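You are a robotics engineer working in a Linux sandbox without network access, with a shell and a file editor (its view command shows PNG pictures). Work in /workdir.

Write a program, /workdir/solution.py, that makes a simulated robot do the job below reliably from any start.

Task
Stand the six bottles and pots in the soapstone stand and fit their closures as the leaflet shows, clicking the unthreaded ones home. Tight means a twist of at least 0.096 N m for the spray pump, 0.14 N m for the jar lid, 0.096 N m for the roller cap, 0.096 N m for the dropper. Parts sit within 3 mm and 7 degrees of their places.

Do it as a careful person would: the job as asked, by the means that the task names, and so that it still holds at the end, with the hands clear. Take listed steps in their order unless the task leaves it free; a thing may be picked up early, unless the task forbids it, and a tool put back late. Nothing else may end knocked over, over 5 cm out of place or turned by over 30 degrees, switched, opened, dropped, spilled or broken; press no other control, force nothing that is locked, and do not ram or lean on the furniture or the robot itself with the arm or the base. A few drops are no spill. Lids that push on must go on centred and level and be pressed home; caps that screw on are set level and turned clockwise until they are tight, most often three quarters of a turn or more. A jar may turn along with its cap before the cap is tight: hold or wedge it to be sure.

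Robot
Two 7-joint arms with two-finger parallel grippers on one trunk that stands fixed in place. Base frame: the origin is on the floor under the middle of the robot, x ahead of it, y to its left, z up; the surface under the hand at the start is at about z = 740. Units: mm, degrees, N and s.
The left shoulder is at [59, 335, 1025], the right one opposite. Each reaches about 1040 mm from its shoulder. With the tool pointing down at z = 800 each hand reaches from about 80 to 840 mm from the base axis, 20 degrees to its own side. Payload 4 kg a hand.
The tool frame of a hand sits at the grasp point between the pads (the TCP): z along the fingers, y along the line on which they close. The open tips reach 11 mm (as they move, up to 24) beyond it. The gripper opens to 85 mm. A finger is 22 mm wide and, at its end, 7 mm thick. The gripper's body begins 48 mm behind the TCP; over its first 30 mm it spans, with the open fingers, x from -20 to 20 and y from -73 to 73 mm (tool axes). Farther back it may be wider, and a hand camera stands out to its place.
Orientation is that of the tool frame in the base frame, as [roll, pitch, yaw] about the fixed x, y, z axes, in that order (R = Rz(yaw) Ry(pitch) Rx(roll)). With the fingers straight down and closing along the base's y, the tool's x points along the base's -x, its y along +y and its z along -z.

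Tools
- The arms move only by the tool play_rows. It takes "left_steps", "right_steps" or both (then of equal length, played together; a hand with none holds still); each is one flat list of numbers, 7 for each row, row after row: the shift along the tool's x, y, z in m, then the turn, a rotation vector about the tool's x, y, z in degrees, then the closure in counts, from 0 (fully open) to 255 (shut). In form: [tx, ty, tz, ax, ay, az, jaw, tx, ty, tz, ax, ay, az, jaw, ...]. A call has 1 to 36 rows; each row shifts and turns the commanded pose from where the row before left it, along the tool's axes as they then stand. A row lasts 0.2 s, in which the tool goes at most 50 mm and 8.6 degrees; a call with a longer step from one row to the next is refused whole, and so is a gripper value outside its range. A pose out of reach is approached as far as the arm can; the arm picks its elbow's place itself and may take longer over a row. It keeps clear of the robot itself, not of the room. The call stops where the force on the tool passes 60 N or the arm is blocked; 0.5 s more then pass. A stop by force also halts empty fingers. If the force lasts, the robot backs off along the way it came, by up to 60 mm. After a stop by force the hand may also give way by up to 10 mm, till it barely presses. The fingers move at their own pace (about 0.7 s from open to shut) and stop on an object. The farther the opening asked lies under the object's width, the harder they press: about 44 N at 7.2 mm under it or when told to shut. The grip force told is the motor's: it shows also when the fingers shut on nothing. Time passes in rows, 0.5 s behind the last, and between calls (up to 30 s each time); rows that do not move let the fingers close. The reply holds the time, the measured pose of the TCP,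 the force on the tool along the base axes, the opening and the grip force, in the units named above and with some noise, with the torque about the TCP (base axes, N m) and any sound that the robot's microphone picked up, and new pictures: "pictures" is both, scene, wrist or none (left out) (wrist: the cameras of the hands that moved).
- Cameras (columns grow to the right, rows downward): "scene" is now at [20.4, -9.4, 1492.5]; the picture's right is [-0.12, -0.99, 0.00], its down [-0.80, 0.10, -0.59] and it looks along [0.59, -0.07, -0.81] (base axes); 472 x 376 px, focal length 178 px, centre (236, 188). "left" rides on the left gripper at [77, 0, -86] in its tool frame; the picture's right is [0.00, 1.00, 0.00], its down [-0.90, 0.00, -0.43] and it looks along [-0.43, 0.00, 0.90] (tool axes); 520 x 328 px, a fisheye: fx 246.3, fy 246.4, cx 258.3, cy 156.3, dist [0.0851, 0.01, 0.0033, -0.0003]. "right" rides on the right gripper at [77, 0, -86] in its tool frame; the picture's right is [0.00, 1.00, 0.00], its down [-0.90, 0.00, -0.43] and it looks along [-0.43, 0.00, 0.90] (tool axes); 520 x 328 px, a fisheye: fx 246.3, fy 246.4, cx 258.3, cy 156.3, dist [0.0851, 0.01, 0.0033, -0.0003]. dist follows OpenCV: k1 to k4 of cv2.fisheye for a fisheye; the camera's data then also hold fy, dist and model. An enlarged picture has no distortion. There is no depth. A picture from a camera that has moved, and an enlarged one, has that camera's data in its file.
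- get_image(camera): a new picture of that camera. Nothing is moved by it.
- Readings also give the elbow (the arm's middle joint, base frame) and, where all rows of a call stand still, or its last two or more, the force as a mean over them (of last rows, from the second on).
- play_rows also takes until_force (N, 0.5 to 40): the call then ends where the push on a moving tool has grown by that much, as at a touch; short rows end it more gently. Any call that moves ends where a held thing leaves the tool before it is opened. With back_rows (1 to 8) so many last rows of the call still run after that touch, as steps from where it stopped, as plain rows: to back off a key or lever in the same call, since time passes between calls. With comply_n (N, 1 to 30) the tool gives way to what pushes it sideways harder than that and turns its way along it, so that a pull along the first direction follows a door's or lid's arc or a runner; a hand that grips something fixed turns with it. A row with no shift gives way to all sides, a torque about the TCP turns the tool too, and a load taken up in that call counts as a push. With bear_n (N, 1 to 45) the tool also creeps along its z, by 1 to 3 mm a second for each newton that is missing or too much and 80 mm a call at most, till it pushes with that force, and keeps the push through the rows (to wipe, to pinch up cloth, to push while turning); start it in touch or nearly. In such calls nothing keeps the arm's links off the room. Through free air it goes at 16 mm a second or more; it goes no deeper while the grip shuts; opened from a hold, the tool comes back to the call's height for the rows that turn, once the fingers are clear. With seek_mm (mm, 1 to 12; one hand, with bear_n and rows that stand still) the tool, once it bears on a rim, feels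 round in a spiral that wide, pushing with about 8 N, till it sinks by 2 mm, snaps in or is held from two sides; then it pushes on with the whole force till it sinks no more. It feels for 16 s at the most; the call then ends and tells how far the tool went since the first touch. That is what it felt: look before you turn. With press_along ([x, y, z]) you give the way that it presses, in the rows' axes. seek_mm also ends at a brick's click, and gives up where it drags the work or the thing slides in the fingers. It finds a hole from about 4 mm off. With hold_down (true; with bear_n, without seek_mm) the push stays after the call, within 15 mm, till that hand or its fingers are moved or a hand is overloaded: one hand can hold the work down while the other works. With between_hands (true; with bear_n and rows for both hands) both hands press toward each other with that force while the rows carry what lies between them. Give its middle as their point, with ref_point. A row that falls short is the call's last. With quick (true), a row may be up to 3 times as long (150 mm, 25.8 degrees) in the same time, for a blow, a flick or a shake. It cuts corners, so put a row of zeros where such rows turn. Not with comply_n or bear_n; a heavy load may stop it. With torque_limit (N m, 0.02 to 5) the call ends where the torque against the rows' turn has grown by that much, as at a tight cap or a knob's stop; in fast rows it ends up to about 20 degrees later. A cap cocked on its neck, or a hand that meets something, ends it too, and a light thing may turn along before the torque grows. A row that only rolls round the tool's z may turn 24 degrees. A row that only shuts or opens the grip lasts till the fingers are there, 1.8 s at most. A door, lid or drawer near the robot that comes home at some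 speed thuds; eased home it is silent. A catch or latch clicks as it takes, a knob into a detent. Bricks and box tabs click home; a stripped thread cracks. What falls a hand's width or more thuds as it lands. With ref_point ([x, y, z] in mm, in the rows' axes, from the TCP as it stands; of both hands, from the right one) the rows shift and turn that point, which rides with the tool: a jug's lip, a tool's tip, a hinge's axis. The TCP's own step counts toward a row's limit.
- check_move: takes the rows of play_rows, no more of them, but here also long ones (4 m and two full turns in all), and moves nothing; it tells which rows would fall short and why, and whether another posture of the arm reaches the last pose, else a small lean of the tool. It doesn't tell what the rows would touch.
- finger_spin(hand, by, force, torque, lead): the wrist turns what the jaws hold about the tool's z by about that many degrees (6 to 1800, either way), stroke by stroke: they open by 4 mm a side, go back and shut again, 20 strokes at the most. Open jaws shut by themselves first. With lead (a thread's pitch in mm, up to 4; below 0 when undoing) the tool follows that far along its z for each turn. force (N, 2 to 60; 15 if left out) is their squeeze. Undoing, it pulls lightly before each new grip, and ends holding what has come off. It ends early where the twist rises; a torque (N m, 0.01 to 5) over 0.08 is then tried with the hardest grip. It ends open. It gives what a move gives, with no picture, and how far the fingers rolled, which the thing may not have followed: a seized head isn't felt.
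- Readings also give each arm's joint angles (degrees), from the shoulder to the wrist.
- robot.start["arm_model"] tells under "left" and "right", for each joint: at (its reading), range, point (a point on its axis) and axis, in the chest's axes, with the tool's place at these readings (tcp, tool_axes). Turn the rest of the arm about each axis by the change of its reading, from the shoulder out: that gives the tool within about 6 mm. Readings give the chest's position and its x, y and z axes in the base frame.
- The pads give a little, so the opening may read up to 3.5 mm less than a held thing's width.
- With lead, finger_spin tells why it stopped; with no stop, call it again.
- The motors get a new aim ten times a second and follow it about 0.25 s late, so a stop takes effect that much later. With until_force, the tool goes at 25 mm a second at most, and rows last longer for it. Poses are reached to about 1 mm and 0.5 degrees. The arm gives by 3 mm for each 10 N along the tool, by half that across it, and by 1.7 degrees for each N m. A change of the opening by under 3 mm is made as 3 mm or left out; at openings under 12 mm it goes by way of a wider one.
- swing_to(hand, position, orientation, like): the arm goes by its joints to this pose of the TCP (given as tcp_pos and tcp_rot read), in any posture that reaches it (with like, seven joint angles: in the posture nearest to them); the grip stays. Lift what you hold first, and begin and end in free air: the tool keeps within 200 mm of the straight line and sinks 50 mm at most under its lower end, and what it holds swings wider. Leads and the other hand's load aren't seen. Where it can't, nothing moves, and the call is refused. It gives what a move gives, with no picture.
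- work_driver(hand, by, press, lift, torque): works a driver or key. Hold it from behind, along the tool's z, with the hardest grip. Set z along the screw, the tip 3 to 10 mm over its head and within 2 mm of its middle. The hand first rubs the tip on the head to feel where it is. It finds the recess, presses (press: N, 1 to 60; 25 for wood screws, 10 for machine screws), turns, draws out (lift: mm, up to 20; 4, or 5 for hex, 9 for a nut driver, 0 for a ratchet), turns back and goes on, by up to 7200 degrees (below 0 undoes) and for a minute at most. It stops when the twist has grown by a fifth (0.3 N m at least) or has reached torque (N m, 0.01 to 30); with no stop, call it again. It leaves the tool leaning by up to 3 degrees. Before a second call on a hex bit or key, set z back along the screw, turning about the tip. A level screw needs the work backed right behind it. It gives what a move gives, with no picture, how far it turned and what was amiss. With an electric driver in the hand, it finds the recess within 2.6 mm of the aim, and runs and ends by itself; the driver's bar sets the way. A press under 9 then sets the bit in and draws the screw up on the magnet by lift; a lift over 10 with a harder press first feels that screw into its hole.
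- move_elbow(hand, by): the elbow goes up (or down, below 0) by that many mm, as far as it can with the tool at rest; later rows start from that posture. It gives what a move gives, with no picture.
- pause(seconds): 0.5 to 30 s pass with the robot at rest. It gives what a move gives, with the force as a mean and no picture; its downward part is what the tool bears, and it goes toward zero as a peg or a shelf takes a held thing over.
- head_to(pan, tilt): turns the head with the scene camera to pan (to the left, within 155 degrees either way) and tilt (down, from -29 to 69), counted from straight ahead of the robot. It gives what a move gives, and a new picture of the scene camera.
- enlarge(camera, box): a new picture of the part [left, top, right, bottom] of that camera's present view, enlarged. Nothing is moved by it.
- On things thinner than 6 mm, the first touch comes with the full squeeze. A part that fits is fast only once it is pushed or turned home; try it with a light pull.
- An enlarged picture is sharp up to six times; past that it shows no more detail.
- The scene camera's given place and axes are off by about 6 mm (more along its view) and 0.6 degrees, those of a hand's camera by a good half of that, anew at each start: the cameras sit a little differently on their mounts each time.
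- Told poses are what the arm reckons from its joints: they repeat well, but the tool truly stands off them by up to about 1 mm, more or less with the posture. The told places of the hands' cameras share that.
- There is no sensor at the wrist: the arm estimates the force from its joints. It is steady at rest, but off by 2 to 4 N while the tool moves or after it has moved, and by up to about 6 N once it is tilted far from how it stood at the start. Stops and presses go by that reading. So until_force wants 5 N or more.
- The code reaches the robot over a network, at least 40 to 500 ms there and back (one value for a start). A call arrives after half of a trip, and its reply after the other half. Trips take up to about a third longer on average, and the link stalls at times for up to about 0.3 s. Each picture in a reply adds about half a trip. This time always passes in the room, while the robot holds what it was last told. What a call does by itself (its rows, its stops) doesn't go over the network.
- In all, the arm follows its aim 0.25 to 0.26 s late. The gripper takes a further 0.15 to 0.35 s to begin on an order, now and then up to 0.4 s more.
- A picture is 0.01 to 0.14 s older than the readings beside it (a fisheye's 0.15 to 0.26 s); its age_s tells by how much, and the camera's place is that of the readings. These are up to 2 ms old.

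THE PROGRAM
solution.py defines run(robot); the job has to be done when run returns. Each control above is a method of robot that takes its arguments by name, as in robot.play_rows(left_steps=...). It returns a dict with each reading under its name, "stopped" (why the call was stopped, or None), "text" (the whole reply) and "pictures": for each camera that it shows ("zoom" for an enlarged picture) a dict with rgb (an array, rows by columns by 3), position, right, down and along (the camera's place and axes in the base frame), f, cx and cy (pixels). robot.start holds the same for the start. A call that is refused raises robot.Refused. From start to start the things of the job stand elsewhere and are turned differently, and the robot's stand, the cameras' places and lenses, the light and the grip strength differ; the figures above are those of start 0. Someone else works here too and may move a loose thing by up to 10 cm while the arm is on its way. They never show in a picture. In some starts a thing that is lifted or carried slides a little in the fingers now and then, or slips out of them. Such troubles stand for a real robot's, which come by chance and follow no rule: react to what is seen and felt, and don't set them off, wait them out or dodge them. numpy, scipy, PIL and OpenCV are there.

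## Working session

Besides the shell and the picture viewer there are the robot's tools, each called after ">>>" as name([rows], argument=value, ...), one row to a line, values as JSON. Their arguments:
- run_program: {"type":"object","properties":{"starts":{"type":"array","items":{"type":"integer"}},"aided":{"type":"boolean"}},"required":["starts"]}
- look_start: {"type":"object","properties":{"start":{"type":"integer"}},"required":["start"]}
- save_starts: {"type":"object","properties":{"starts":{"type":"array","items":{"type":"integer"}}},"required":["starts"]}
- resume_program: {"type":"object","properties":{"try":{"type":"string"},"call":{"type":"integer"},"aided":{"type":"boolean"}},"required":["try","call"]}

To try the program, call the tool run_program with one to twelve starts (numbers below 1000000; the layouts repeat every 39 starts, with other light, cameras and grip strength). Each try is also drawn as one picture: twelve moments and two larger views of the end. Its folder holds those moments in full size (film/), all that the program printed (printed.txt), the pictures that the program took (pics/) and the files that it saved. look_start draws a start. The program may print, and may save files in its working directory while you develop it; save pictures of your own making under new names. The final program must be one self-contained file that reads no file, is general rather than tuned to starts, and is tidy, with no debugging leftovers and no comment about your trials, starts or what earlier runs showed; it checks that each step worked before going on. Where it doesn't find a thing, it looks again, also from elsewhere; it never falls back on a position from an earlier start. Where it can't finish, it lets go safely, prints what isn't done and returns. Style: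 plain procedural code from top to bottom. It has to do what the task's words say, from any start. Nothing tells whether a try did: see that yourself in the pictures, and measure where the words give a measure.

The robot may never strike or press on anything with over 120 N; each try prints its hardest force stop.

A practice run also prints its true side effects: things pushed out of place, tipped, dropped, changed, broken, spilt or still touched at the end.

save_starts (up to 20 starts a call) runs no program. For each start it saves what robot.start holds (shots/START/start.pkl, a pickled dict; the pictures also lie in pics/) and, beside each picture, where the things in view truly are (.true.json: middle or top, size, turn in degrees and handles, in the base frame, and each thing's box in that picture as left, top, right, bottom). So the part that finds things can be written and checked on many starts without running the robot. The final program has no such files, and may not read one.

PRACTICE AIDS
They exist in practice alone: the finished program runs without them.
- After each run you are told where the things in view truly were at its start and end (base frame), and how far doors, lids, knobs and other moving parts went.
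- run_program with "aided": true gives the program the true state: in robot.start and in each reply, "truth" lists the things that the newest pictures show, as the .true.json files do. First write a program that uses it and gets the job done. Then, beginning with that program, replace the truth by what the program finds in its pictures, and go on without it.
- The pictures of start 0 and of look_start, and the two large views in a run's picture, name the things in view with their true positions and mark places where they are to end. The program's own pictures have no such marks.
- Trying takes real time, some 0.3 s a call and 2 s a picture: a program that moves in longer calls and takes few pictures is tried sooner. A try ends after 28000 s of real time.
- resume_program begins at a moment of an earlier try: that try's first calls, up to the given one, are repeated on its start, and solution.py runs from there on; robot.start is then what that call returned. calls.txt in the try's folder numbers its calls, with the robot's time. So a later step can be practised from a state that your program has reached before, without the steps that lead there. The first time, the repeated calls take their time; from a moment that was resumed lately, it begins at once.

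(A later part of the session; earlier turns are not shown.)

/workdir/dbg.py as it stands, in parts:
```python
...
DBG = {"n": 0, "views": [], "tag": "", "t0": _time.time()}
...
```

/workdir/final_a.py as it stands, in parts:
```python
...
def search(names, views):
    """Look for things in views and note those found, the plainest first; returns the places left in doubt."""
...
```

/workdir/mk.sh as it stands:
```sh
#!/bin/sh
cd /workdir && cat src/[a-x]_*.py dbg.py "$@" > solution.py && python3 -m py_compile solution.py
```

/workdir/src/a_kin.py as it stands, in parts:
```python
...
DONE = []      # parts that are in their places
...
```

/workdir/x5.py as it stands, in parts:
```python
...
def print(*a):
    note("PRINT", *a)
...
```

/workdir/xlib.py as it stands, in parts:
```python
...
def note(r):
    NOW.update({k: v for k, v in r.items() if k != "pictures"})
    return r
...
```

```bash
cd /workdir && cat > x12.py <<'EOF'
_call12 = call
def call(control, **arguments):
    reply = _call12(control, **arguments)
    for t in reply.get("truth") or []:
        old = DBG.setdefault("where", {}).get(t["name"])
        c = np.array(t.get("centre", t.get("top", [0,0,0])), float)
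        if ("stand" in t["name"] or "board" in t["name"] or "leaflet" in t["name"]) and (old is None or np.linalg.norm(old - c) > 1.5):
            note("  TRUTH MOVED", t["name"], c)
            DBG["where"][t["name"]] = c
    return reply
EOF
cat > /tmp/stop.py <<'EOF'
_due13 = is_due
def is_due(name):
    return len(DONE) < 1 and _due13(name)
EOF
./mk.sh x5.py x12.py /tmp/stop.py
```

```text
(no output)
```

>>> run_program(starts=[1018], aided=true)

```text
start 1018: the program ran to its end; ended at 380 s after 232 calls; force stops 0; side effects: none; picture: runs/035_start1018/film.png
truly, at the start (base frame, mm): soapstone stand middle [580.0, -100.0, 751.0], turned -89.0 degrees; rose water bottle middle [816.0, 201.0, 758.0], turned 84.0 degrees; roller bottle middle [432.0, 318.0, 776.0], turned -19.0 degrees; almond oil bottle middle [599.0, -604.0, 756.0], turned -100.0 degrees; cream jar middle [603.0, 194.0, 767.0], turned 138.0 degrees; kohl pot middle [761.0, -408.0, 770.0], turned -91.0 degrees; powder shaker middle [438.0, -417.0, 771.0], turned 32.0 degrees; inner disc middle [685.0, 202.0, 757.0], turned -10.0 degrees; spray pump middle [765.0, 268.0, 762.0], turned -57.0 degrees; spray nozzle middle [591.0, 361.0, 747.0], turned -64.0 degrees; spray cap middle [707.0, -8.0, 753.0], turned 39.0 degrees; jar lid middle [650.0, 104.0, 762.0], turned -176.0 degrees; roller ball insert middle [435.0, 263.0, 748.0], turned -64.0 degrees; roller cap middle [420.0, 193.0, 752.0], turned 176.0 degrees; dropper middle [683.0, -468.0, 763.0], turned -63.0 degrees; sifter middle [539.0, -417.0, 757.0], turned -94.0 degrees
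truly, at the end (base frame, mm): soapstone stand middle [580.0, -100.0, 751.0], turned -89.0 degrees; rose water bottle middle [816.0, 201.0, 758.0], turned 84.0 degrees; roller bottle middle [432.0, 318.0, 776.0], turned -19.0 degrees; almond oil bottle middle [618.0, -181.0, 784.0], turned -89.0 degrees; cream jar middle [603.0, 194.0, 767.0], turned 138.0 degrees; kohl pot middle [761.0, -408.0, 770.0], turned -91.0 degrees; powder shaker middle [438.0, -417.0, 771.0], turned 32.0 degrees; inner disc middle [685.0, 202.0, 757.0], turned -10.0 degrees; spray pump middle [765.0, 268.0, 762.0], turned -57.0 degrees; spray nozzle middle [591.0, 361.0, 747.0], turned -64.0 degrees; spray cap middle [707.0, -8.0, 753.0], turned 39.0 degrees; jar lid middle [650.0, 104.0, 762.0], turned -176.0 degrees; roller ball insert middle [435.0, 263.0, 748.0], turned -64.0 degrees; roller cap middle [420.0, 193.0, 752.0], turned 176.0 degrees; dropper middle [683.0, -468.0, 763.0], turned -63.0 degrees; sifter middle [539.0, -417.0, 757.0], turned -94.0 degrees
not done: ['roller bottle', 'rose water bottle', 'powder shaker', 'kohl pot', 'cream jar', 'spray pump', 'spray nozzle', 'spray cap', 'roller ball insert', 'roller cap', 'dropper', 'inner disc', 'jar lid', 'kohl stick', 'sifter', 'shaker cap'] 60 340
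```

```bash
cd /workdir && cat > solution.py <<'EOF'
def run(robot):
    s = robot.start
    print(s["time_s"], s["right_tcp_pos"], s["right_wrist_force"], s["left_tcp_pos"], s["stopped"])
    r = robot.get_image(camera="scene")
    print([(t["name"], t["centre"]) for t in r["truth"] if "stand" in t["name"] or "almond" in t["name"]])
EOF
cat runs/035_start1018/notes.txt | tail -30 | cut -c1-200
```

```text
1 6s v0   TRUTH MOVED soapstone stand [ 580. -100.  751.]
152 216s v66 calibrated <[ 578.9 -100.3  763.2] t0.0> [ 0.01  0.05  0.01 -0.   -0.04 -0.01 -0.  ] [ 0.   -0.01 -0.   -0.01 -0.01 -0.01  0.  ]
152 216s v66 missing ()
152 216s v66 CHECKPOINT begin almond oil bottle
164 263s v70 inspect almond oil bottle 0.54 <[ 601.9 -569.8  755.9] t90.0> (0.54 0.54)
164 263s v70 plan almond oil bottle None r c12.4 w32 pl13 pick40 put50 tipz18
171 276s v71 last look almond oil bottle 0.47 [-0.01 -0.06  0.02] [ 0.32 -0.   -0.  ]
172 279s v71 arrive [ 0.83  0.1  -1.24] [-0.03 -0.28  0.11]
173 280s v71 grip almond oil bottle 32.00 32.00 17.30 (1.40 0.20 -2.20)
176 283s v72 hold almond oil bottle 0.28 0.28 [ 0.55 -0.1   0.4 ] [-0.05 -0.12  0.07] 32.00
183 301s v73 hold almond oil bottle 0.42 0.42 [-0.28 -0.05  0.14] [-0.06 -0.19  0.07] 32.00
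185 306s v73 put down 11.67 [ 0.53 -0.26 -0.34]
199 326s v77 inspect almond oil bottle 0.73 <[ 402.9 -137.6  739.6] t0.1> (0.73 0.73)
199 326s v77 label almond oil bottle [0.01 0.04 0.43 0.  ]
199 326s v77 plan almond oil bottle r c0.7 w32 pl13 pick0 put0 tipz17 None
205 334s v78 last look almond oil bottle 0.53 [ 0.17  0.04 -0.11] [ 0.07  0.11 -0.  ]
206 337s v78 arrive [0.42 0.44 0.77] [-0.2   0.05  0.07]
207 339s v78 grip almond oil bottle 32.00 32.00 17.10 (0.90 0.90 -0.40)
210 341s v79 hold almond oil bottle 0.37 0.37 [ 0.08 -0.16 -0.38] [-0.16  0.24 -0.01] 32.00
216 350s v80 hold almond oil bottle 0.41 0.41 [-0.14 -0.1  -0.48] [-0.1   0.26 -0.01] 32.00
216 350s v80 seat almond oil bottle (0.93 0.25) [-0.19 -0.39  0.07] [0. 0. 0.]
218 356s v80 down [-0.61  0.76 -0.35] [ 1.  -0.3  0.5] 32.00 False
218 356s v80 CHECKPOINT down almond oil bottle
231 372s v83 seated almond oil bottle 0.64 (1.02 -1.09 0.76) -0.21
231 372s v83 label almond oil bottle [0.62 0.05 0.03 0.2 ]
231 372s v83   TRUE almond oil bottle (618.00 -181.00 784.00) (750.00 818.00) 0 seat 0.00
232 380s v83 PRINT Not done: roller bottle, rose water bottle, powder shaker, kohl pot, cream jar, spray pump, spray nozzle, spray cap, roller ball insert, roller cap, dropper, inner disc, jar lid, ko
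```

>>> resume_program(try="034_start1018", call=197, aided=true)

```text
start 1018: the program ran to its end; ended at 327 s after 1 calls; force stops 0; side effects: none; picture: runs/036_start1018/film.png
truly, at the start (base frame, mm): soapstone stand middle [580.0, -100.0, 751.0], turned -89.0 degrees; rose water bottle middle [816.0, 201.0, 758.0], turned 84.0 degrees; roller bottle middle [432.0, 318.0, 776.0], turned -19.0 degrees; almond oil bottle middle [599.0, -604.0, 756.0], turned -100.0 degrees; cream jar middle [603.0, 194.0, 767.0], turned 138.0 degrees; kohl pot middle [761.0, -408.0, 770.0], turned -91.0 degrees; powder shaker middle [438.0, -417.0, 771.0], turned 32.0 degrees; inner disc middle [685.0, 202.0, 757.0], turned -10.0 degrees; spray pump middle [765.0, 268.0, 762.0], turned -57.0 degrees; spray nozzle middle [591.0, 361.0, 747.0], turned -64.0 degrees; spray cap middle [707.0, -8.0, 753.0], turned 39.0 degrees; jar lid middle [650.0, 104.0, 762.0], turned -176.0 degrees; roller ball insert middle [435.0, 263.0, 748.0], turned -64.0 degrees; roller cap middle [420.0, 193.0, 752.0], turned 176.0 degrees; dropper middle [683.0, -468.0, 763.0], turned -63.0 degrees; sifter middle [539.0, -417.0, 757.0], turned -94.0 degrees
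truly, at the end (base frame, mm): soapstone stand middle [525.0, -109.0, 751.0], turned -88.0 degrees; rose water bottle middle [816.0, 201.0, 758.0], turned 84.0 degrees; roller bottle middle [432.0, 318.0, 776.0], turned -19.0 degrees; almond oil bottle middle [403.0, -137.0, 774.0], turned -106.0 degrees; cream jar middle [603.0, 194.0, 767.0], turned 138.0 degrees; kohl pot middle [761.0, -408.0, 770.0], turned -91.0 degrees; powder shaker middle [438.0, -417.0, 771.0], turned 32.0 degrees; inner disc middle [685.0, 202.0, 757.0], turned -10.0 degrees; spray pump middle [765.0, 268.0, 762.0], turned -57.0 degrees; spray nozzle middle [591.0, 361.0, 747.0], turned -64.0 degrees; spray cap middle [707.0, -8.0, 753.0], turned 39.0 degrees; jar lid middle [650.0, 104.0, 762.0], turned -176.0 degrees; roller ball insert middle [435.0, 263.0, 748.0], turned -64.0 degrees; roller cap middle [420.0, 193.0, 752.0], turned 176.0 degrees; dropper middle [683.0, -468.0, 763.0], turned -63.0 degrees; sifter middle [539.0, -417.0, 757.0], turned -94.0 degrees
326.3 [279.0, -76.6, 869.9] [-0.9, -1.2, 0.4] [250.9, 324.2, 1119.4] None
[('soapstone stand', [525.0, -109.0, 751.0]), ('almond oil bottle', [403.0, -137.0, 774.0])]
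```

```bash
cd /workdir && cat solution.py
```

```text
def run(robot):
    s = robot.start
    print(s["time_s"], s["right_tcp_pos"], s["right_wrist_force"], s["left_tcp_pos"], s["stopped"])
    r = robot.get_image(camera="scene")
    print([(t["name"], t["centre"]) for t in r["truth"] if "stand" in t["name"] or "almond" in t["name"]])
```

>>> resume_program(try="034_start1018", call=174, aided=true)

```text
start 1018: the program ran to its end; ended at 278 s after 1 calls; force stops 0; side effects: set oil is still touched; picture: runs/037_start1018/film.png
truly, at the start (base frame, mm): soapstone stand middle [580.0, -100.0, 751.0], turned -89.0 degrees; rose water bottle middle [816.0, 201.0, 758.0], turned 84.0 degrees; roller bottle middle [432.0, 318.0, 776.0], turned -19.0 degrees; almond oil bottle middle [599.0, -604.0, 756.0], turned -100.0 degrees; cream jar middle [603.0, 194.0, 767.0], turned 138.0 degrees; kohl pot middle [761.0, -408.0, 770.0], turned -91.0 degrees; powder shaker middle [438.0, -417.0, 771.0], turned 32.0 degrees; inner disc middle [685.0, 202.0, 757.0], turned -10.0 degrees; spray pump middle [765.0, 268.0, 762.0], turned -57.0 degrees; spray nozzle middle [591.0, 361.0, 747.0], turned -64.0 degrees; spray cap middle [707.0, -8.0, 753.0], turned 39.0 degrees; jar lid middle [650.0, 104.0, 762.0], turned -176.0 degrees; roller ball insert middle [435.0, 263.0, 748.0], turned -64.0 degrees; roller cap middle [420.0, 193.0, 752.0], turned 176.0 degrees; dropper middle [683.0, -468.0, 763.0], turned -63.0 degrees; sifter middle [539.0, -417.0, 757.0], turned -94.0 degrees
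truly, at the end (base frame, mm): soapstone stand middle [580.0, -100.0, 751.0], turned -89.0 degrees; rose water bottle middle [816.0, 201.0, 758.0], turned 84.0 degrees; roller bottle middle [432.0, 318.0, 776.0], turned -19.0 degrees; almond oil bottle middle [600.0, -604.0, 780.0], turned -9.0 degrees; cream jar middle [603.0, 194.0, 767.0], turned 138.0 degrees; kohl pot middle [761.0, -408.0, 770.0], turned -91.0 degrees; powder shaker middle [438.0, -417.0, 771.0], turned 32.0 degrees; inner disc middle [685.0, 202.0, 757.0], turned -10.0 degrees; spray pump middle [765.0, 268.0, 762.0], turned -57.0 degrees; spray nozzle middle [591.0, 361.0, 747.0], turned -64.0 degrees; spray cap middle [707.0, -8.0, 753.0], turned 39.0 degrees; jar lid middle [650.0, 104.0, 762.0], turned -176.0 degrees; roller ball insert middle [435.0, 263.0, 748.0], turned -64.0 degrees; roller cap middle [420.0, 193.0, 752.0], turned 176.0 degrees; dropper middle [683.0, -468.0, 763.0], turned -63.0 degrees; sifter middle [539.0, -417.0, 757.0], turned -94.0 degrees
277.1 [600.4, -600.5, 795.1] [-1.5, -0.8, -1.0] [250.9, 324.2, 1119.5] None
[('soapstone stand', [580.0, -100.0, 751.0]), ('almond oil bottle', [600.0, -604.0, 780.0])]
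```

>>> resume_program(try="034_start1018", call=183, aided=true)

```text
start 1018: the program ran to its end; ended at 303 s after 1 calls; force stops 0; side effects: set oil is still touched; picture: runs/038_start1018/film.png
truly, at the start (base frame, mm): soapstone stand middle [580.0, -100.0, 751.0], turned -89.0 degrees; rose water bottle middle [816.0, 201.0, 758.0], turned 84.0 degrees; roller bottle middle [432.0, 318.0, 776.0], turned -19.0 degrees; almond oil bottle middle [599.0, -604.0, 756.0], turned -100.0 degrees; cream jar middle [603.0, 194.0, 767.0], turned 138.0 degrees; kohl pot middle [761.0, -408.0, 770.0], turned -91.0 degrees; powder shaker middle [438.0, -417.0, 771.0], turned 32.0 degrees; inner disc middle [685.0, 202.0, 757.0], turned -10.0 degrees; spray pump middle [765.0, 268.0, 762.0], turned -57.0 degrees; spray nozzle middle [591.0, 361.0, 747.0], turned -64.0 degrees; spray cap middle [707.0, -8.0, 753.0], turned 39.0 degrees; jar lid middle [650.0, 104.0, 762.0], turned -176.0 degrees; roller ball insert middle [435.0, 263.0, 748.0], turned -64.0 degrees; roller cap middle [420.0, 193.0, 752.0], turned 176.0 degrees; dropper middle [683.0, -468.0, 763.0], turned -63.0 degrees; sifter middle [539.0, -417.0, 757.0], turned -94.0 degrees
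truly, at the end (base frame, mm): soapstone stand middle [580.0, -100.0, 751.0], turned -89.0 degrees; rose water bottle middle [816.0, 201.0, 758.0], turned 84.0 degrees; roller bottle middle [432.0, 318.0, 776.0], turned -19.0 degrees; almond oil bottle middle [402.0, -137.0, 800.0], turned -106.0 degrees; cream jar middle [603.0, 194.0, 767.0], turned 138.0 degrees; kohl pot middle [761.0, -408.0, 770.0], turned -91.0 degrees; inner disc middle [685.0, 202.0, 757.0], turned -10.0 degrees; spray pump middle [765.0, 268.0, 762.0], turned -57.0 degrees; spray nozzle middle [591.0, 361.0, 747.0], turned -64.0 degrees; spray cap middle [707.0, -8.0, 753.0], turned 39.0 degrees; jar lid middle [650.0, 104.0, 762.0], turned -176.0 degrees; roller ball insert middle [435.0, 263.0, 748.0], turned -64.0 degrees; roller cap middle [420.0, 193.0, 752.0], turned 176.0 degrees; dropper middle [683.0, -468.0, 763.0], turned -63.0 degrees; sifter middle [539.0, -417.0, 757.0], turned -94.0 degrees; shaker cap middle [427.0, -265.0, 751.0], turned -130.0 degrees
302.3 [398.4, -150.9, 796.3] [-0.1, -0.1, -2.9] [250.9, 324.2, 1119.4] None
[('soapstone stand', [580.0, -100.0, 751.0]), ('almond oil bottle', [402.0, -137.0, 800.0])]
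```

>>> resume_program(try="034_start1018", call=190, aided=true)

```text
start 1018: the program ran to its end; ended at 313 s after 1 calls; force stops 0; side effects: none; picture: runs/039_start1018/film.png
truly, at the start (base frame, mm): soapstone stand middle [580.0, -100.0, 751.0], turned -89.0 degrees; rose water bottle middle [816.0, 201.0, 758.0], turned 84.0 degrees; roller bottle middle [432.0, 318.0, 776.0], turned -19.0 degrees; almond oil bottle middle [599.0, -604.0, 756.0], turned -100.0 degrees; cream jar middle [603.0, 194.0, 767.0], turned 138.0 degrees; kohl pot middle [761.0, -408.0, 770.0], turned -91.0 degrees; powder shaker middle [438.0, -417.0, 771.0], turned 32.0 degrees; inner disc middle [685.0, 202.0, 757.0], turned -10.0 degrees; spray pump middle [765.0, 268.0, 762.0], turned -57.0 degrees; spray nozzle middle [591.0, 361.0, 747.0], turned -64.0 degrees; spray cap middle [707.0, -8.0, 753.0], turned 39.0 degrees; jar lid middle [650.0, 104.0, 762.0], turned -176.0 degrees; roller ball insert middle [435.0, 263.0, 748.0], turned -64.0 degrees; roller cap middle [420.0, 193.0, 752.0], turned 176.0 degrees; dropper middle [683.0, -468.0, 763.0], turned -63.0 degrees; sifter middle [539.0, -417.0, 757.0], turned -94.0 degrees
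truly, at the end (base frame, mm): soapstone stand middle [580.0, -100.0, 751.0], turned -89.0 degrees; rose water bottle middle [816.0, 201.0, 758.0], turned 84.0 degrees; roller bottle middle [432.0, 318.0, 776.0], turned -19.0 degrees; almond oil bottle middle [403.0, -137.0, 774.0], turned -106.0 degrees; cream jar middle [603.0, 194.0, 767.0], turned 138.0 degrees; kohl pot middle [761.0, -408.0, 770.0], turned -91.0 degrees; powder shaker middle [438.0, -417.0, 771.0], turned 32.0 degrees; inner disc middle [685.0, 202.0, 757.0], turned -10.0 degrees; spray pump middle [765.0, 268.0, 762.0], turned -57.0 degrees; spray nozzle middle [591.0, 361.0, 747.0], turned -64.0 degrees; spray cap middle [707.0, -8.0, 753.0], turned 39.0 degrees; jar lid middle [650.0, 104.0, 762.0], turned -176.0 degrees; roller ball insert middle [435.0, 263.0, 748.0], turned -64.0 degrees; roller cap middle [420.0, 193.0, 752.0], turned 176.0 degrees; dropper middle [683.0, -468.0, 763.0], turned -63.0 degrees; sifter middle [539.0, -417.0, 757.0], turned -94.0 degrees
312.2 [402.8, -254.4, 840.5] [0.0, 1.5, -0.7] [250.8, 324.2, 1119.5] None
[('soapstone stand', [580.0, -100.0, 751.0]), ('almond oil bottle', [403.0, -137.0, 774.0])]
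```

>>> resume_program(try="034_start1018", call=194, aided=true)

```text
start 1018: the program ran to its end; ended at 321 s after 1 calls; force stops 0; side effects: none; picture: runs/040_start1018/film.png
truly, at the start (base frame, mm): soapstone stand middle [580.0, -100.0, 751.0], turned -89.0 degrees; rose water bottle middle [816.0, 201.0, 758.0], turned 84.0 degrees; roller bottle middle [432.0, 318.0, 776.0], turned -19.0 degrees; almond oil bottle middle [599.0, -604.0, 756.0], turned -100.0 degrees; cream jar middle [603.0, 194.0, 767.0], turned 138.0 degrees; kohl pot middle [761.0, -408.0, 770.0], turned -91.0 degrees; powder shaker middle [438.0, -417.0, 771.0], turned 32.0 degrees; inner disc middle [685.0, 202.0, 757.0], turned -10.0 degrees; spray pump middle [765.0, 268.0, 762.0], turned -57.0 degrees; spray nozzle middle [591.0, 361.0, 747.0], turned -64.0 degrees; spray cap middle [707.0, -8.0, 753.0], turned 39.0 degrees; jar lid middle [650.0, 104.0, 762.0], turned -176.0 degrees; roller ball insert middle [435.0, 263.0, 748.0], turned -64.0 degrees; roller cap middle [420.0, 193.0, 752.0], turned 176.0 degrees; dropper middle [683.0, -468.0, 763.0], turned -63.0 degrees; sifter middle [539.0, -417.0, 757.0], turned -94.0 degrees
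truly, at the end (base frame, mm): soapstone stand middle [525.0, -109.0, 751.0], turned -88.0 degrees; rose water bottle middle [816.0, 201.0, 758.0], turned 84.0 degrees; roller bottle middle [432.0, 318.0, 776.0], turned -19.0 degrees; almond oil bottle middle [403.0, -137.0, 774.0], turned -106.0 degrees; cream jar middle [603.0, 194.0, 767.0], turned 138.0 degrees; kohl pot middle [761.0, -408.0, 770.0], turned -91.0 degrees; powder shaker middle [438.0, -417.0, 771.0], turned 32.0 degrees; inner disc middle [685.0, 202.0, 757.0], turned -10.0 degrees; spray pump middle [765.0, 268.0, 762.0], turned -57.0 degrees; spray nozzle middle [591.0, 361.0, 747.0], turned -64.0 degrees; spray cap middle [707.0, -8.0, 753.0], turned 39.0 degrees; jar lid middle [650.0, 104.0, 762.0], turned -176.0 degrees; roller ball insert middle [435.0, 263.0, 748.0], turned -64.0 degrees; roller cap middle [420.0, 193.0, 752.0], turned 176.0 degrees; dropper middle [683.0, -468.0, 763.0], turned -63.0 degrees; sifter middle [539.0, -417.0, 757.0], turned -94.0 degrees
321.0 [658.1, 52.8, 942.4] [1.1, -1.1, -2.0] [250.9, 324.0, 1119.5] None
[('soapstone stand', [525.0, -109.0, 751.0]), ('almond oil bottle', [403.0, -137.0, 774.0])]
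```

```bash
cd /workdir && cp final_a.py solution.py && python3 - <<'EOF'
import glob,re,collections,numpy as np
D=collections.defaultdict(list)
for f in glob.glob('runs/0[23]*/notes.txt'):
    if int(f.split('/')[1][:3])<27: continue
    for l in open(f):
        m=re.search(r' seat ([a-z ]+) \(([-\d.]+) ([-\d.]+)\) \[([^\]]*)\]',l)
        if m: D[m[1]].append((float(m[2]),float(m[3]),np.linalg.norm(np.array(m[4].split(),float)),f.split('/')[1],l.split()[0]))
for k,v in D.items():
    v.sort()
    print(k,len(v),'median',np.median([x[0] for x in v]),[(x[0],x[1],x[3][4:]+':'+x[4]) for x in v[:4]], 'maxshift',round(max(x[2] for x in v),1))
EOF
cat src/f_edges.py
```

```text
almond oil bottle 42 median 0.88 [(0.74, 0.17, 'start118:191'), (0.75, 0.17, 'start89:262'), (0.76, 0.18, 'start44:175'), (0.77, 0.18, 'start194:198')] maxshift 1.1
roller bottle 37 median 0.87 [(0.65, 0.18, 'start89:308'), (0.66, 0.26, 'start95:230'), (0.7, 0.16, 'start60:223'), (0.72, 0.2, 'start51:223')] maxshift 1.7
rose water bottle 40 median 0.855 [(0.54, 0.21, 'start95:275'), (0.57, 0.2, 'start116:174'), (0.58, 0.15, 'start116:179'), (0.6, 0.15, 'start116:184')] maxshift 2.2
powder shaker 37 median 0.87 [(0.74, 0.22, 'start54:329'), (0.77, 0.23, 'start62:331'), (0.77, 0.26, 'start62:326'), (0.78, 0.24, 'start89:557')] maxshift 2.8
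kohl pot 39 median 0.8 [(0.66, 0.21, 'start116:1826'), (0.69, 0.19, 'start155:712'), (0.7, 0.23, 'start194:649'), (0.7, 0.27, 'start51:376')] maxshift 1.1
cream jar 38 median 0.945 [(0.66, 0.2, 'start91:491'), (0.66, 0.27, 'start95:456'), (0.67, 0.23, 'start67:562'), (0.68, 0.21, 'start69:644')] maxshift 2.0
spray pump 64 median 0.735 [(0.0, 0.0, 'start91:543'), (0.0, 0.0, 'start40:687'), (0.13, 0.06, 'start41:486'), (0.29, 0.08, 'start72:713')] maxshift 1.6
spray nozzle 32 median 0.78 [(0.65, 0.59, 'start47:686'), (0.71, 0.67, 'start75:602'), (0.72, 0.35, 'start51:583'), (0.72, 0.51, 'start66:730')] maxshift 1.8
spray cap 35 median 0.83 [(0.06, 0.66, 'start96:1158'), (0.12, 0.52, 'start96:1163'), (0.16, 0.53, 'start96:1168'), (0.42, 0.47, 'start91:668')] maxshift 1.9
roller ball insert 36 median 0.83 [(0.26, 0.19, 'start96:1613'), (0.65, 0.3, 'start92:1646'), (0.73, 0.81, 'start60:734'), (0.76, 0.81, 'start79:1669')] maxshift 1.2
roller cap 34 median 0.83 [(0.73, 0.22, 'start116:2025'), (0.77, 0.37, 'start75:814'), (0.79, 0.36, 'start78:921'), (0.79, 0.41, 'start85:914')] maxshift 1.5
dropper 73 median 0.76 [(0.0, 0.0, 'start87:952'), (0.0, 0.0, 'start62:907'), (0.0, 0.0, 'start67:1063'), (0.54, 0.74, 'start57:1106')] maxshift 1.6
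inner disc 36 median 0.66 [(0.28, 0.39, 'start96:3306'), (0.54, 0.42, 'start58:990'), (0.58, 0.41, 'start54:952'), (0.59, 0.4, 'start102:1420')] maxshift 1.1
jar lid 35 median 0.75 [(0.0, 0.0, 'start87:1116'), (0.6, 0.11, 'start67:1222'), (0.61, 0.09, 'start135:1091'), (0.63, 0.22, 'start89:1295')] maxshift 1.3
kohl stick 67 median 0.75 [(0.48, 0.14, 'start84:1262'), (0.54, 0.14, 'start62:1208'), (0.55, 0.14, 'start62:1204'), (0.57, 0.72, 'start102:1620')] maxshift 1.1
sifter 36 median 0.74 [(0.61, 0.54, 'start71:1297'), (0.64, 0.5, 'start84:1347'), (0.64, 0.51, 'start64:1490'), (0.68, 0.48, 'start87:1284')] maxshift 1.8
shaker cap 35 median 0.77 [(0.64, 0.27, 'start41:1327'), (0.65, 0.22, 'start194:1573'), (0.67, 0.18, 'start96:6131'), (0.68, 0.18, 'start40:1545')] maxshift 1.0


# ---- Fitting outlines to pictures ----

def square_edges(middle, half_x, half_y, count, sign):
    spread = np.linspace(-0.85, 0.85, count)[:, None]
    sides = np.array([[1, 0, 0], [0, 1, 0], [-1, 0, 0], [0, -1, 0]])
    points = [(side + spread * np.cross(UP, side)) * [half_x, half_y, 0] + [*middle, 0] for side in sides]
    return np.concatenate(points), np.repeat(sides * sign, count, axis=0)


def flat_outline(name):
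    """The top edges of the stand with its empty pockets or of a board, or the leaflet's lower edges."""
    if name == "leaflet":
        side = np.linspace(4, 60, 20)[:, None] * (turn([0, LEAFLET["lean"], 0]) @ UP)
        foot = np.linspace(-0.95, 0.95, 80)[:, None] * [0, LEAFLET["half"], 0]
        points = np.r_[foot, side + [0, LEAFLET["half"], 0], side - [0, LEAFLET["half"], 0]]
        outward = np.repeat([[-1, 0, 0], [0, 1, 0], [0, -1, 0]], [80, 20, 20], axis=0)
        return {"points": points, "outward": outward, "tangents": np.repeat(unit([foot[0], side[0]]), [80, 40], axis=0),
                "weights": np.full(len(points), 3.0), "outer": np.ones(len(points), bool)}
    if name == "board":
        squares = [square_edges((0, 0), *np.subtract(BOARD["half"], BOARD["rim"]), 30, 1)]
    else:
        squares = [square_edges((0, 0), *STAND["half"], 20, 1)]
        squares += [square_edges(place, *[PARTS[part]["radius"] + 0.5] * 2, 8, -1)
                    for part, place in POCKETS.items() if part not in DONE]
    points, outward = (np.concatenate(column) for column in zip(*squares))
    return {"points": points, "outward": outward, "tangents": np.cross(UP, outward),
            "weights": np.full(len(points), 3.0), "outer": np.ones(len(points), bool)}


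def outline(name, eye):
    """The edges of a thing that show from a place in its own frame."""
    if name not in PARTS:
        return flat_outline(name)
    shape = PARTS[name]
    points, normals, folds = shape["points"], shape["normals"], shape["folds"]
    sight = unit(eye - points)
    below, above = (normals[:-1] * sight).sum(axis=2), (normals[1:] * sight).sum(axis=2)
    rim = ((below > 0) != (above > 0)) & (folds > 0)
    flat = np.maximum(np.abs(normals[:-1, :, 2]), np.abs(normals[1:, :, 2])) > 0.99
    crease = (below > 0) & (above > 0) & (np.abs(folds) > np.where(flat, 30, 60))
    around = np.broadcast_to(np.cross(UP, shape["outward"]), points.shape)
    keep = rim | crease
    groups = [(points[keep], (normals[:-1] + normals[1:])[keep], around[keep],
               (shape["lengths"] * np.where(rim, 1, 0.4))[keep], rim[keep])]
    band, column = np.nonzero((above[:-1] > 0) != (np.roll(above[:-1], -1, axis=1) > 0))
    beside = (column + 1) % points.shape[1]
    share = (above[band, column] / (above[band, column] - above[band, beside]))[:, None]
    low, high, out = (rows[at, column] + share * (rows[at, beside] - rows[at, column])
                      for rows, at in ((points, band), (points, band + 1), (normals, band + 1)))
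    length = np.linalg.norm(high - low, axis=1)
    counts = np.ceil(length / 2).astype(int)
    line = np.repeat(np.arange(len(band)), counts)
    along = (np.arange(len(line)) - (np.cumsum(counts) - counts)[line] + 0.5) / counts[line]
    groups.append((low[line] + along[:, None] * (high - low)[line], out[line], unit(high - low)[line],
                   length[line] / counts[line], np.ones(len(line), bool)))
    level, radius = shape.get("mouth", (0, 0))
    if radius and (eye[2] - level) * (1 if level else -1) > 0.25 * np.linalg.norm(eye):
        circle = np.exp(1j * np.linspace(0, 2 * np.pi, 32, endpoint=False))
        out = np.c_[circle.real, circle.imag, np.zeros(32)]
        groups.append((out * radius + UP * level, -out, np.cross(UP, out), np.full(32, radius / 8), np.zeros(32, bool)))
    points, outward, tangents, weights, outer = (np.concatenate(column) for column in zip(*groups))
    sight = eye - points
    across = np.cross(tangents, unit(sight))
    weights = weights * np.linalg.norm(across, axis=1)
    across = unit(across) * np.sign((across * outward).sum(axis=1) + 1e-9)[:, None]
    backed = outer & blocked(points + 0.6 * across, -sight, shape["core"])
    keep = ~blocked(points, sight, shape["core"])
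    return {"points": points[keep], "outward": across[keep], "tangents": tangents[keep],
            "weights": (weights * np.where(backed, 0.4, 1))[keep], "outer": (outer & ~backed)[keep]}


def screens(view, name):
    """What may hide a thing in a view: the fingers and the other things."""
    rows = [row for thing, pose in POSES.items() if thing not in (name, "stand") for row in part_prisms(thing, pose)]
    if view["hand"]:
        rows += [prism(view["tool"] @ box[0], box[1] + 1, box[2] + 1, box[3] - 1, box[4] + 1)
                 for box in gripper_boxes(view["opening"])[:12]]
        if view.get("held") and view["held"][0] != name:
            rows += part_prisms(view["held"][0], view["tool"] @ view["held"][1])
    return np.array(rows).reshape(-1, 16)


def edge_search(view, pixels, normals, reach, polarity):
    """How far along each normal the most likely edge lies, and how strong it is."""
    steps = np.arange(-np.ceil(reach) - 1.5, np.ceil(reach) + 1.6, 0.5)
    sideways = np.array([-2, 0, 2])[:, None, None, None] * (normals[:, None, ::-1] * [1, -1])
    profile = sample(colours(view), pixels[:, None] + steps[:, None] * normals[:, None] + sideways).mean(axis=0) / 16
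    slope = profile[:, :-4] - profile[:, 4:]
    strength = np.linalg.norm(slope, axis=2) if polarity is None else np.maximum(slope @ polarity, 0)
    before, middle, after = strength[:, :-2], strength[:, 1:-1], strength[:, 2:]
    places = steps[3:-3]
    merit = ((middle >= before) & (middle > after)) * middle / (middle + 25) * np.exp(-(places / reach) ** 2)
    at = np.arange(len(pixels)), merit.argmax(axis=1)
    bend = np.minimum(before[at] - 2 * middle[at] + after[at], -1e-6)
    return places[at[1]] + np.clip(0.25 * (before[at] - after[at]) / bend, -0.5, 0.5), middle[at] * (merit[at] > 0)


def match_edges(name, pose, view, reach):
    """Pair the visible edges of a thing with edges in a view, searching reach mm to either side."""
    eye = view["pose"][:3, 3]
    edges = outline(name, placed(inverse(pose), eye))
    points = placed(pose, edges["points"])
    pixels = project(view, points)
    scale = view["f"] / max(np.linalg.norm(points.mean(axis=0) - eye), 1)
    keep = inside(view, pixels, 3)
    if name in PARTS:
        keep &= prism_distance(points, np.array(part_prisms("stand", POSES["stand"])))[0] > -1
        keep &= ~blocked(points, eye - points, ROOM["fixtures"]["leaflet"][None], -1.5)
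    keep[keep] = ~blocked(points[keep], eye - points[keep], screens(view, name))
    seen = edges["weights"][keep].sum() / edges["weights"].sum()
    edges = {key: column[keep] for key, column in edges.items()}
    points, pixels = points[keep], pixels[keep]
    normals = unit(project(view, points + edges["tangents"] @ pose[:3, :3].T) - pixels)[:, ::-1] * [1, -1]
    outward = project(view, points + edges["outward"] @ pose[:3, :3].T) - pixels
    normals *= np.sign((normals * outward).sum(axis=1) + 1e-9)[:, None]
    polarity = {"stand": np.array([1, 0, -0.7]), "board": np.array([0, 0, -1.5]),
                "leaflet": np.array([0.3, -0.7, -1])}.get(name)
    offsets, strength = edge_search(view, pixels, normals, max(reach * scale, 2), polarity)
    return dict(edges, world=points, pixels=pixels, normals=normals, offsets=offsets, strength=strength,
                scale=scale, seen=seen)


def fit(name, pose, views, reaches, loose, axes=np.eye(3)):
    """Refine a pose on the edges in some views; loose is how far (mm, degrees) it may be off along and about axes."""
    prior = pose
    middle = PARTS[name]["middle"] if name in PARTS else np.zeros(3)
    stiffness = np.kron(np.eye(2), axes) / np.square(loose) @ np.kron(np.eye(2), axes).T
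    for reach in reaches:
        centre = placed(pose, middle)
        rows, errors, weights, noise = [np.zeros((0, 6))], [[]], [[]], [[]]
        for view in views:
            match = match_edges(name, pose, view, reach)
            local = placed(inverse(view["pose"]), match["world"])
            lean = (match["normals"] * local[:, :2]).sum(axis=1) / local[:, 2]
            push = np.c_[match["normals"], -lean] @ view["pose"][:3, :3].T
            rows.append(np.c_[push, np.radians(np.cross(match["world"] - centre, push))])
            errors.append(match["offsets"] * local[:, 2] / view["f"])
            blur = np.hypot(0.2, 0.5 / match["scale"])
            weights.append(match["weights"] * np.clip((match["strength"] - 3) / 12, 0, 1) / blur ** 2 / 12)
            noise.append(np.full(len(local), blur))
        rows, errors, weights, noise = (np.concatenate(column) for column in (rows, errors, weights, noise))
        strayed = np.r_[centre - placed(prior, middle), pose[:3, :3] @ turn_between(prior, pose)]
        step = np.zeros(6)
        for share in (0.6, 0.4, 0.25, 0.15):
            trust = weights / (1 + ((errors - rows @ step) / np.maximum(noise, share * reach)) ** 2) ** 2
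            step = np.linalg.solve(rows.T * trust @ rows + stiffness, rows.T * trust @ errors - stiffness @ strayed)
        rotation = turn(step[3:]) @ pose[:3, :3]
        pose = frame(rotation, centre + step[:3] - rotation @ middle)
    return pose


def support(name, pose, views):
    """The share of a thing's visible edges that the views bear out, and how much of it they show."""
    found = total = seen = 0.0
    for view in views:
        match = match_edges(name, pose, view, 1.2)
        near = np.exp(-(match["offsets"] / np.hypot(0.9, 0.6 * match["scale"])) ** 2)
        found += (match["weights"] * near * np.clip((match["strength"] - 4) / 8, 0, 1)).sum()
        total += match["weights"].sum()
        seen += match["seen"]
    return found / max(total, 1), seen
```

```bash
cd /workdir && grep -n "PUSHED" src/*.py | head; cat ed.py; sed -n 1,60p src/a_kin.py; cat src/c_motion.py
```

```text
src/a_kin.py:36:PUSHED = []    # parts that have had a second push, once for each
src/k_job.py:264:    PUSHED.append(name)
src/k_job.py:267:    size = 2 * PARTS[name]["radius"] if name in POINTED and PUSHED.count(name) % 2 else 0
src/k_job.py:277:        press(hand, name, 6, 2.5 * (PUSHED.count(name) > 1))
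def sub(f,a,b):
    f='/workdir/src/'+f if not f.startswith('/') else f
    s=open(f).read();assert s.count(a)==1,(f,a[:60],s.count(a));open(f,'w').write(s.replace(a,b))
def func(f,name,new):
    import re
    f='/workdir/src/'+f;s=open(f).read()
    m=re.search(r'^def '+name+r'\(.*?(?=^\n\n\S|\Z)',s,re.S|re.M);assert m,(f,name)
    open(f,'w').write(s[:m.start()]+new.strip('\n')+'\n'+s[m.end():])
"""Stand six bottles and pots in the soapstone stand and fit their closures in the leaflet's order.

The head camera finds the table and the stand; the hands' cameras are calibrated on the stand and find each part by its
colour and outline. Part by part, the program then looks closely, plans a grip (standing the part up or moving it into
the open first if need be), lowers it into its place by feel, presses it till it clicks or screws it till it is tight,
and looks whether it sits right. After a setback it frees the hands, looks again and tries anew.

Poses are 4 x 4 matrices in the base frame; units are mm, degrees and N. A part's z runs from its foot to its top.
"""
import itertools

import cv2
import numpy as np
from scipy import ndimage, optimize
from scipy.spatial.transform import Rotation

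HANDS = ("left", "right")
UP = np.array([0.0, 0.0, 1.0])
TABLE = 740.0
SHELF = 1530.0   # the arms stay under the height of the wall shelf
BACK = 45.0    # how far from a grip the hand comes and goes along its fingers
REST = {"left": [250, 325, 1120], "right": [280, -540, 1080]}
LINK = {}      # the robot, and whether it has lately heard a click
NOW = {}       # its newest readings
ARMS = {}      # joint axes of each arm
CAMERAS = {}   # lens, mount and measured correction of each hand's camera
ROOM = {}      # table, walls, boards and what else stays where it is
POSES = {}     # where each loose thing was last seen
LAST = {}      # the pose in which each lost thing was last known
SNAGS = []     # tool poses at which a grip went wrong
HELD = {}      # hand: (part, its pose in the tool frame)
GRIPPED = {}   # hand: that pose when the jaws closed on the part, or after it last slid
TAKEN = {}     # hand: where that part was picked up
DONE = []      # parts that are in their places
FAST = []      # closures that have clicked home or got tight
PUSHED = []    # parts that have had a second push, once for each
RECENT = []    # the views whose colours are kept at hand
JAWS = {}      # hand: opening asked for


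class Setback(Exception):
    """A step did not go as planned."""


TROUBLES = (Setback, ValueError, LookupError, ArithmeticError, cv2.error)   # also pictures that nothing can be reckoned from


# ---- Geometry and the arms' kinematics ----

def unit(v):
    v = np.asarray(v, float)
    return v / np.maximum(np.linalg.norm(v, axis=-1, keepdims=True), 1e-12)


def turn(vector):
    """Rotation matrix of a rotation vector in degrees."""
    return Rotation.from_rotvec(np.asarray(vector, float), degrees=True).as_matrix()


def frame(rotation, position):


# ---- Moving the arms ----

def call(control, **arguments):
    """Use one of the robot's controls, noting its readings and any click."""
    try:
        reply = getattr(LINK["robot"], control)(**arguments)
    except LINK["robot"].Refused as refusal:
        raise Setback(f"{control} was refused: {refusal}")
    NOW.update(reply)
    if any(line.startswith("heard") and ("snap" in line or "click" in line) for line in reply["text"].splitlines()):
        LINK["clicked"] = True
    return reply


def tool(hand):
    told = frame(Rotation.from_euler("xyz", NOW[hand + "_tcp_rot"], degrees=True).as_matrix(), NOW[hand + "_tcp_pos"])
    return trued(hand, angles(hand)) @ told


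def angles(hand):
    return np.array(NOW[hand + "_joint angles"], float)


def width(hand):
    return float(np.clip(NOW[hand + "_gripper_width"], 0, 85))


def force_on(hand):
    return np.array(NOW[hand + "_wrist_force"], float)


def other(hand):
    return HANDS[hand == "left"]


def note_berth(hand):
    """Note where an arm stands, with a wide berth round it for the other arm to keep away from."""
    points = forward(hand, angles(hand)[None])[0][0]
    corners = [*points[[1, 3, 5]], tool(hand)[:3, 3]]
    rows = ROOM["berths"][hand] = []
    for start, end, radius in zip(corners[:-1], corners[1:], (85, 85, 125)):
        axes = Rotation.align_vectors([end - start], [UP])[0].as_matrix()
        rows.append(prism(frame(axes, start), radius, radius, -60, np.linalg.norm(end - start) + 45, radius))


def obstacles(hand=None, skip=()):
    """All that is in the way, with the other arm at its rest if a hand is named."""
    rows = [row for name, row in ROOM["fixtures"].items() if name not in skip] + (ROOM["berths"][other(hand)] if hand else [])
    for name, pose in POSES.items():
        if name not in skip:
            rows += part_prisms(name, pose)
    return np.array(rows)


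def towel_rounds():
    return np.array([ROOM["fixtures"][name] for name in TOWEL["rounds"] if name in ROOM["fixtures"]]).reshape(-1, 16)


def part_clusters(name, pose):
    skin = PARTS[name]["skin"]
    thirds = np.array_split(skin[np.argsort(skin[:, 2], kind="stable")], 3)
    return placed(pose, [third[np.linspace(0, len(third) - 1, 152).astype(int)] for third in thirds])


def hand_clusters(opening, held=None):
    """Clusters of points on a hand and on what it holds, in the tool frame."""
    return np.concatenate([hand_points(opening), part_clusters(*held)]) if held else hand_points(opening)


def carried(hand):
    return hand_clusters(width(hand), HELD.get(hand))


def arm_gaps(hand, joints, prisms):
    """How far the arm keeps from the larger prisms in each posture."""
    balls = arm_balls(hand, joints)
    prisms = prisms[prisms[:, 12:15].max(axis=1) > 25]
    gaps = prism_distance(balls.reshape(-1, 3), prisms).min(axis=0).reshape(len(joints), -1)
    return gaps.min(axis=1) - 50


def path_gaps(hand, joints, clusters, prisms, slack=0.0):
    """How far the hand with its load, and the arm with some slack, keep from the prisms in each posture."""
    gaps = nearest(tool_poses(hand, joints), clusters, prisms).min(axis=1)
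    return np.minimum(gaps, arm_gaps(hand, joints, prisms) - 8 + slack)


def best_postures(hand, poses, near, prisms):
    """For each tool pose the handiest joint angles and a cost, which is infinite out of reach."""
    poses = np.asarray(poses)
    best, cost = np.zeros((len(poses), 7)), np.full(len(poses), np.inf)
    for swivel in (0, 22, -22, 45, -45, 70, -70):
        todo = np.nonzero(cost > abs(swivel) / 30)[0]
        for joints, room in zip(*postures(hand, poses[todo], swivel)) if len(todo) else ():
            gap = np.full(len(todo), -1.0)
            if (room > 6).any():
                gap[room > 6] = arm_gaps(hand, joints[room > 6], prisms)
            price = (abs(swivel) / 30 + np.abs(joints - near).max(axis=1) / 120 + np.maximum(0, 20 - room) / 7
                     + np.maximum(0, 45 - gap) / 12 + np.maximum(0, 20 - np.abs(joints[:, 5])) / 12
                     + np.maximum(0, 32 - joints[:, 3]) / 6)
            better = (gap > 20) & (joints[:, 3] > 18) & (price < cost[todo])
            best[todo[better]], cost[todo[better]] = joints[better], price[better]
    return best, cost


def between(start, end, step=10.0, angle=4.0):
    """Poses along the straight way from start to end, both included."""
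    twist, shift = turn_between(start, end), end[:3, 3] - start[:3, 3]
    count = int(max(1, np.ceil(np.linalg.norm(shift) / step), np.ceil(np.linalg.norm(twist) / angle)))
    return np.array([frame(start[:3, :3] @ turn(twist * share), start[:3, 3] + shift * share)
                     for share in np.linspace(0, 1, count + 1)])


def follow(hand, joints, start, end):
    """The joint angles that rows from start to end will pass through, or None where the arm can't follow."""
    path = [np.asarray(joints, float)]
    least = min(2, joint_room(hand, path[0]) - 1.5)
    poses = between(start, end, 12, 5)
    fastest = 4.5 + np.linalg.norm(turn_between(poses[0], poses[1]))
    for pose in poses[1:]:
        joints, miss = solve_joints(hand, pose[None], path[-1][None], 6)
        if miss[0] > 1 or joint_room(hand, joints[0]) < least or joints[0, 3] < min(12, path[0][3] - 1) \
                or abs(joints[0, 4] - path[-1][4]) > fastest:
            return None
        path.append(joints[0])


def play(hand, rows, **options):
    """Play rows of shift (mm) and turn (degrees); returns the last reply."""
    counts = int(round(np.clip(255 * (1 - JAWS[hand] / 85), 0, 255)))
    for at in range(0, len(rows), 36):
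        steps = [float(x) for row in rows[at:at + 36] for x in (*np.divide(row[:3], 1000), *row[3:], counts)]
        reply = call("play_rows", **{hand + "_steps": steps}, **options)
        if reply["stopped"]:
            break
    return reply


def rows_between(start, end, step, angle):
    poses = between(start, end, step, angle)
    return [[*(inverse(a) @ b)[:3, 3], *turn_between(a, b)] for a, b in zip(poses[:-1], poses[1:])]


def check_arrival(hand, goal, reply):
    if reply["stopped"] or np.linalg.norm(tool(hand)[:3, 3] - goal[:3, 3]) > 4 or \
            np.linalg.norm(turn_between(tool(hand), goal)) > 3:
        raise Setback(f"the {hand} hand did not get there: {reply['stopped']}")


def glide(hand, goal, step=40.0, angle=8.0):
    """Go straight to a pose; an arm that starts under strain needs a second go."""
    reply = play(hand, rows_between(tool(hand), goal, step, angle))
    if not reply["stopped"] and np.linalg.norm(tool(hand)[:3, 3] - goal[:3, 3]) > 2:
        reply = play(hand, rows_between(tool(hand), goal, min(step, 10), angle))
    check_arrival(hand, goal, reply)


def feel(hand, goal, force, step=4.0):
    """Go straight toward a goal until something is touched; returns how far short of it the hand is left, at ease."""
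    way = unit((goal - tool(hand))[:3, 3])
    stopped = play(hand, rows_between(tool(hand), goal, step, 2), until_force=force)["stopped"]
    short = float(way @ (goal - tool(hand))[:3, 3])
    if not stopped and short > 1.5:
        play(hand, [[*-way @ tool(hand)[:3, :3] * short / 2, 0, 0, 0]] * 2)
    return short


def set_jaws(hand, opening):
    JAWS[hand] = opening
    return play(hand, [np.zeros(6)])


def swing(hand, joints, goal):
    """Go by the joints, in pieces so short that the robot takes them and the arm keeps to the way that was checked."""
    start, done = angles(hand), 0.0
    longest = [36] * 6 + [75] if hand in HELD else [70] * 6 + [360]
    piece = 1 / (int((np.abs(joints - start) / longest).max()) + 1)
    while done < 0.999:
        like = start + (done + piece) * (joints - start)
        pose = goal if done + piece > 0.999 else tool_poses(hand, like[None])[0]
        told = inverse(trued(hand, like)) @ pose
        try:
            reply = call("swing_to", hand=hand, position=told[:3, 3].tolist(), like=like.tolist(),
                         orientation=Rotation.from_matrix(told[:3, :3]).as_euler("xyz", True).tolist())
        except Setback:
            note("REFUSED", angles(hand), like, list(HELD))
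            if piece * np.abs(joints - start).max() < 6:
                raise
            piece /= 2
            continue
        check_arrival(hand, pose, reply)
        done += piece


def joint_line(hand, start, end):
    coarse = tool_poses(hand, np.linspace(start, end, 9))[:, :3, 3]
    length = np.linalg.norm(np.diff(coarse, axis=0), axis=1).sum() + 2.5 * np.abs(end - start).max()
    return np.linspace(start, end, int(length / 12) + 2)


def route(hand, start, goal, clusters, prisms):
    """Legs (pose, joint angles or None for a straight line) from one (pose, joint angles) to another, or None.

    A part in the hand may slide, so it gets more room where there is more."""
    def gap(path):
        return -1.0 if path is None else path_gaps(hand, path, clusters, prisms, slack).min()

    def climb(pose, joints, height, margin):
        for slant in ([0, 0, 1], [0, 0.6, 1], [0, -0.6, 1], [-0.6, 0, 1], [-0.5, 0.5, 1], [-0.5, -0.5, 1]):
            top = shifted(pose, np.multiply(slant, max(0, height - pose[2, 3])))
            path = follow(hand, joints, pose, top)
            if path is not None and gap(path) >= min(margin, 12):
                return top, path[-1]
        return None

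    slack, ample = max(0, 23 - arm_gaps(hand, start[1][None], prisms)[0]), 28 if hand in HELD else 12
    margins = [gap(joints[None]) - 1.5 for _, joints in (start, goal)]
    straight = follow(hand, start[1], start[0], goal[0]) if np.abs(goal[1] - start[1]).max() < 60 else None
    direct = straight is not None and np.abs(straight[-1] - goal[1]).max() < 14
    if direct and gap(straight) > max(min(*margins, ample), 5):
        return [(goal[0], None)]
    legs = [(goal[0], None)] if direct and gap(straight) > 12 else None
    for rise in (0, 50, 110, 180, 260):
        tops = [climb(*end, min(start[0][2, 3], goal[0][2, 3]) + rise, margin) for end, margin in zip((start, goal), margins)]
        if not all(tops):
            break
        room = gap(joint_line(hand, tops[0][1], tops[1][1]))
        if room > (ample if legs else 12):
            legs = [(tops[0][0], None), tops[1], (goal[0], None)]
        if room > ample:
            break
    return legs


def free_way(hand, start, goal, clusters, prisms):
    """A route that leads clear of everything, by way of a stop high up if need be; or None."""
    legs = route(hand, start, goal, clusters, prisms)
    side = 1 if hand == "left" else -1
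    for pose in [frame(hand_down(yaw), [420, side * y, 1080]) for y in (130, 260) for yaw in (0, 90, -90)]:
        if legs is None:
            stop = pose, postures(hand, pose[None], 0)[0][0, 0]
            last = route(hand, stop, goal, clusters, prisms)
            first = last and route(hand, start, stop, clusters, prisms)
            legs = first and first + last
    return legs


def travel(hand, goal, posture=None):
    """Bring the hand to a pose in free air without touching anything."""
    prisms = obstacles(hand)
    if posture is None:
        posture, cost = (row[0] for row in best_postures(hand, [goal], angles(hand), prisms))
        if not np.isfinite(cost):
            raise Setback(f"the {hand} hand can't reach {goal[:3, 3].round()}")
    start, clusters = (tool(hand), angles(hand)), carried(hand)
    legs = free_way(hand, start, (goal, posture), clusters, prisms)
    for stop in [shifted(start[0], way_out) for way_out in ([0, 0, 60], [-90, 0, 90], [-180, 0, 150], [0, 0, -60])]:
        path = follow(hand, start[1], start[0], stop) if legs is None else None
        if path is not None:
            first = route(hand, start, (stop, path[-1]), clusters, prisms)
            last = first and free_way(hand, (stop, path[-1]), (goal, posture), clusters, prisms)
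            legs = last and first + last
    if legs is None:
        raise Setback(f"the {hand} hand has no free way to {goal[:3, 3].round()}")
    for pose, joints in legs:
        if joints is not None:
            swing(hand, joints, pose)
        elif hand in HELD and pose[2, 3] < min(tool(hand)[2, 3] - 5, ROOM["top"] + 200):
            if feel(hand, pose, 16, 5) > 12:
                raise Setback(f"the {HELD[hand][0]} met something on its way")
        elif np.linalg.norm(pose[:3, 3] - tool(hand)[:3, 3]) > 2 or np.linalg.norm(turn_between(pose, tool(hand))) > 1:
            glide(hand, pose)


def rest(hand):
    """Take an arm out of the way, to its own side."""
    goal = frame(hand_down(0, -10), REST[hand])
    if np.linalg.norm(tool(hand)[:3, 3] - goal[:3, 3]) > 20:
        travel(hand, goal)
        note_berth(hand)


def engage(hand):
    """Make room for a hand to work."""
    rest(other(hand))
```

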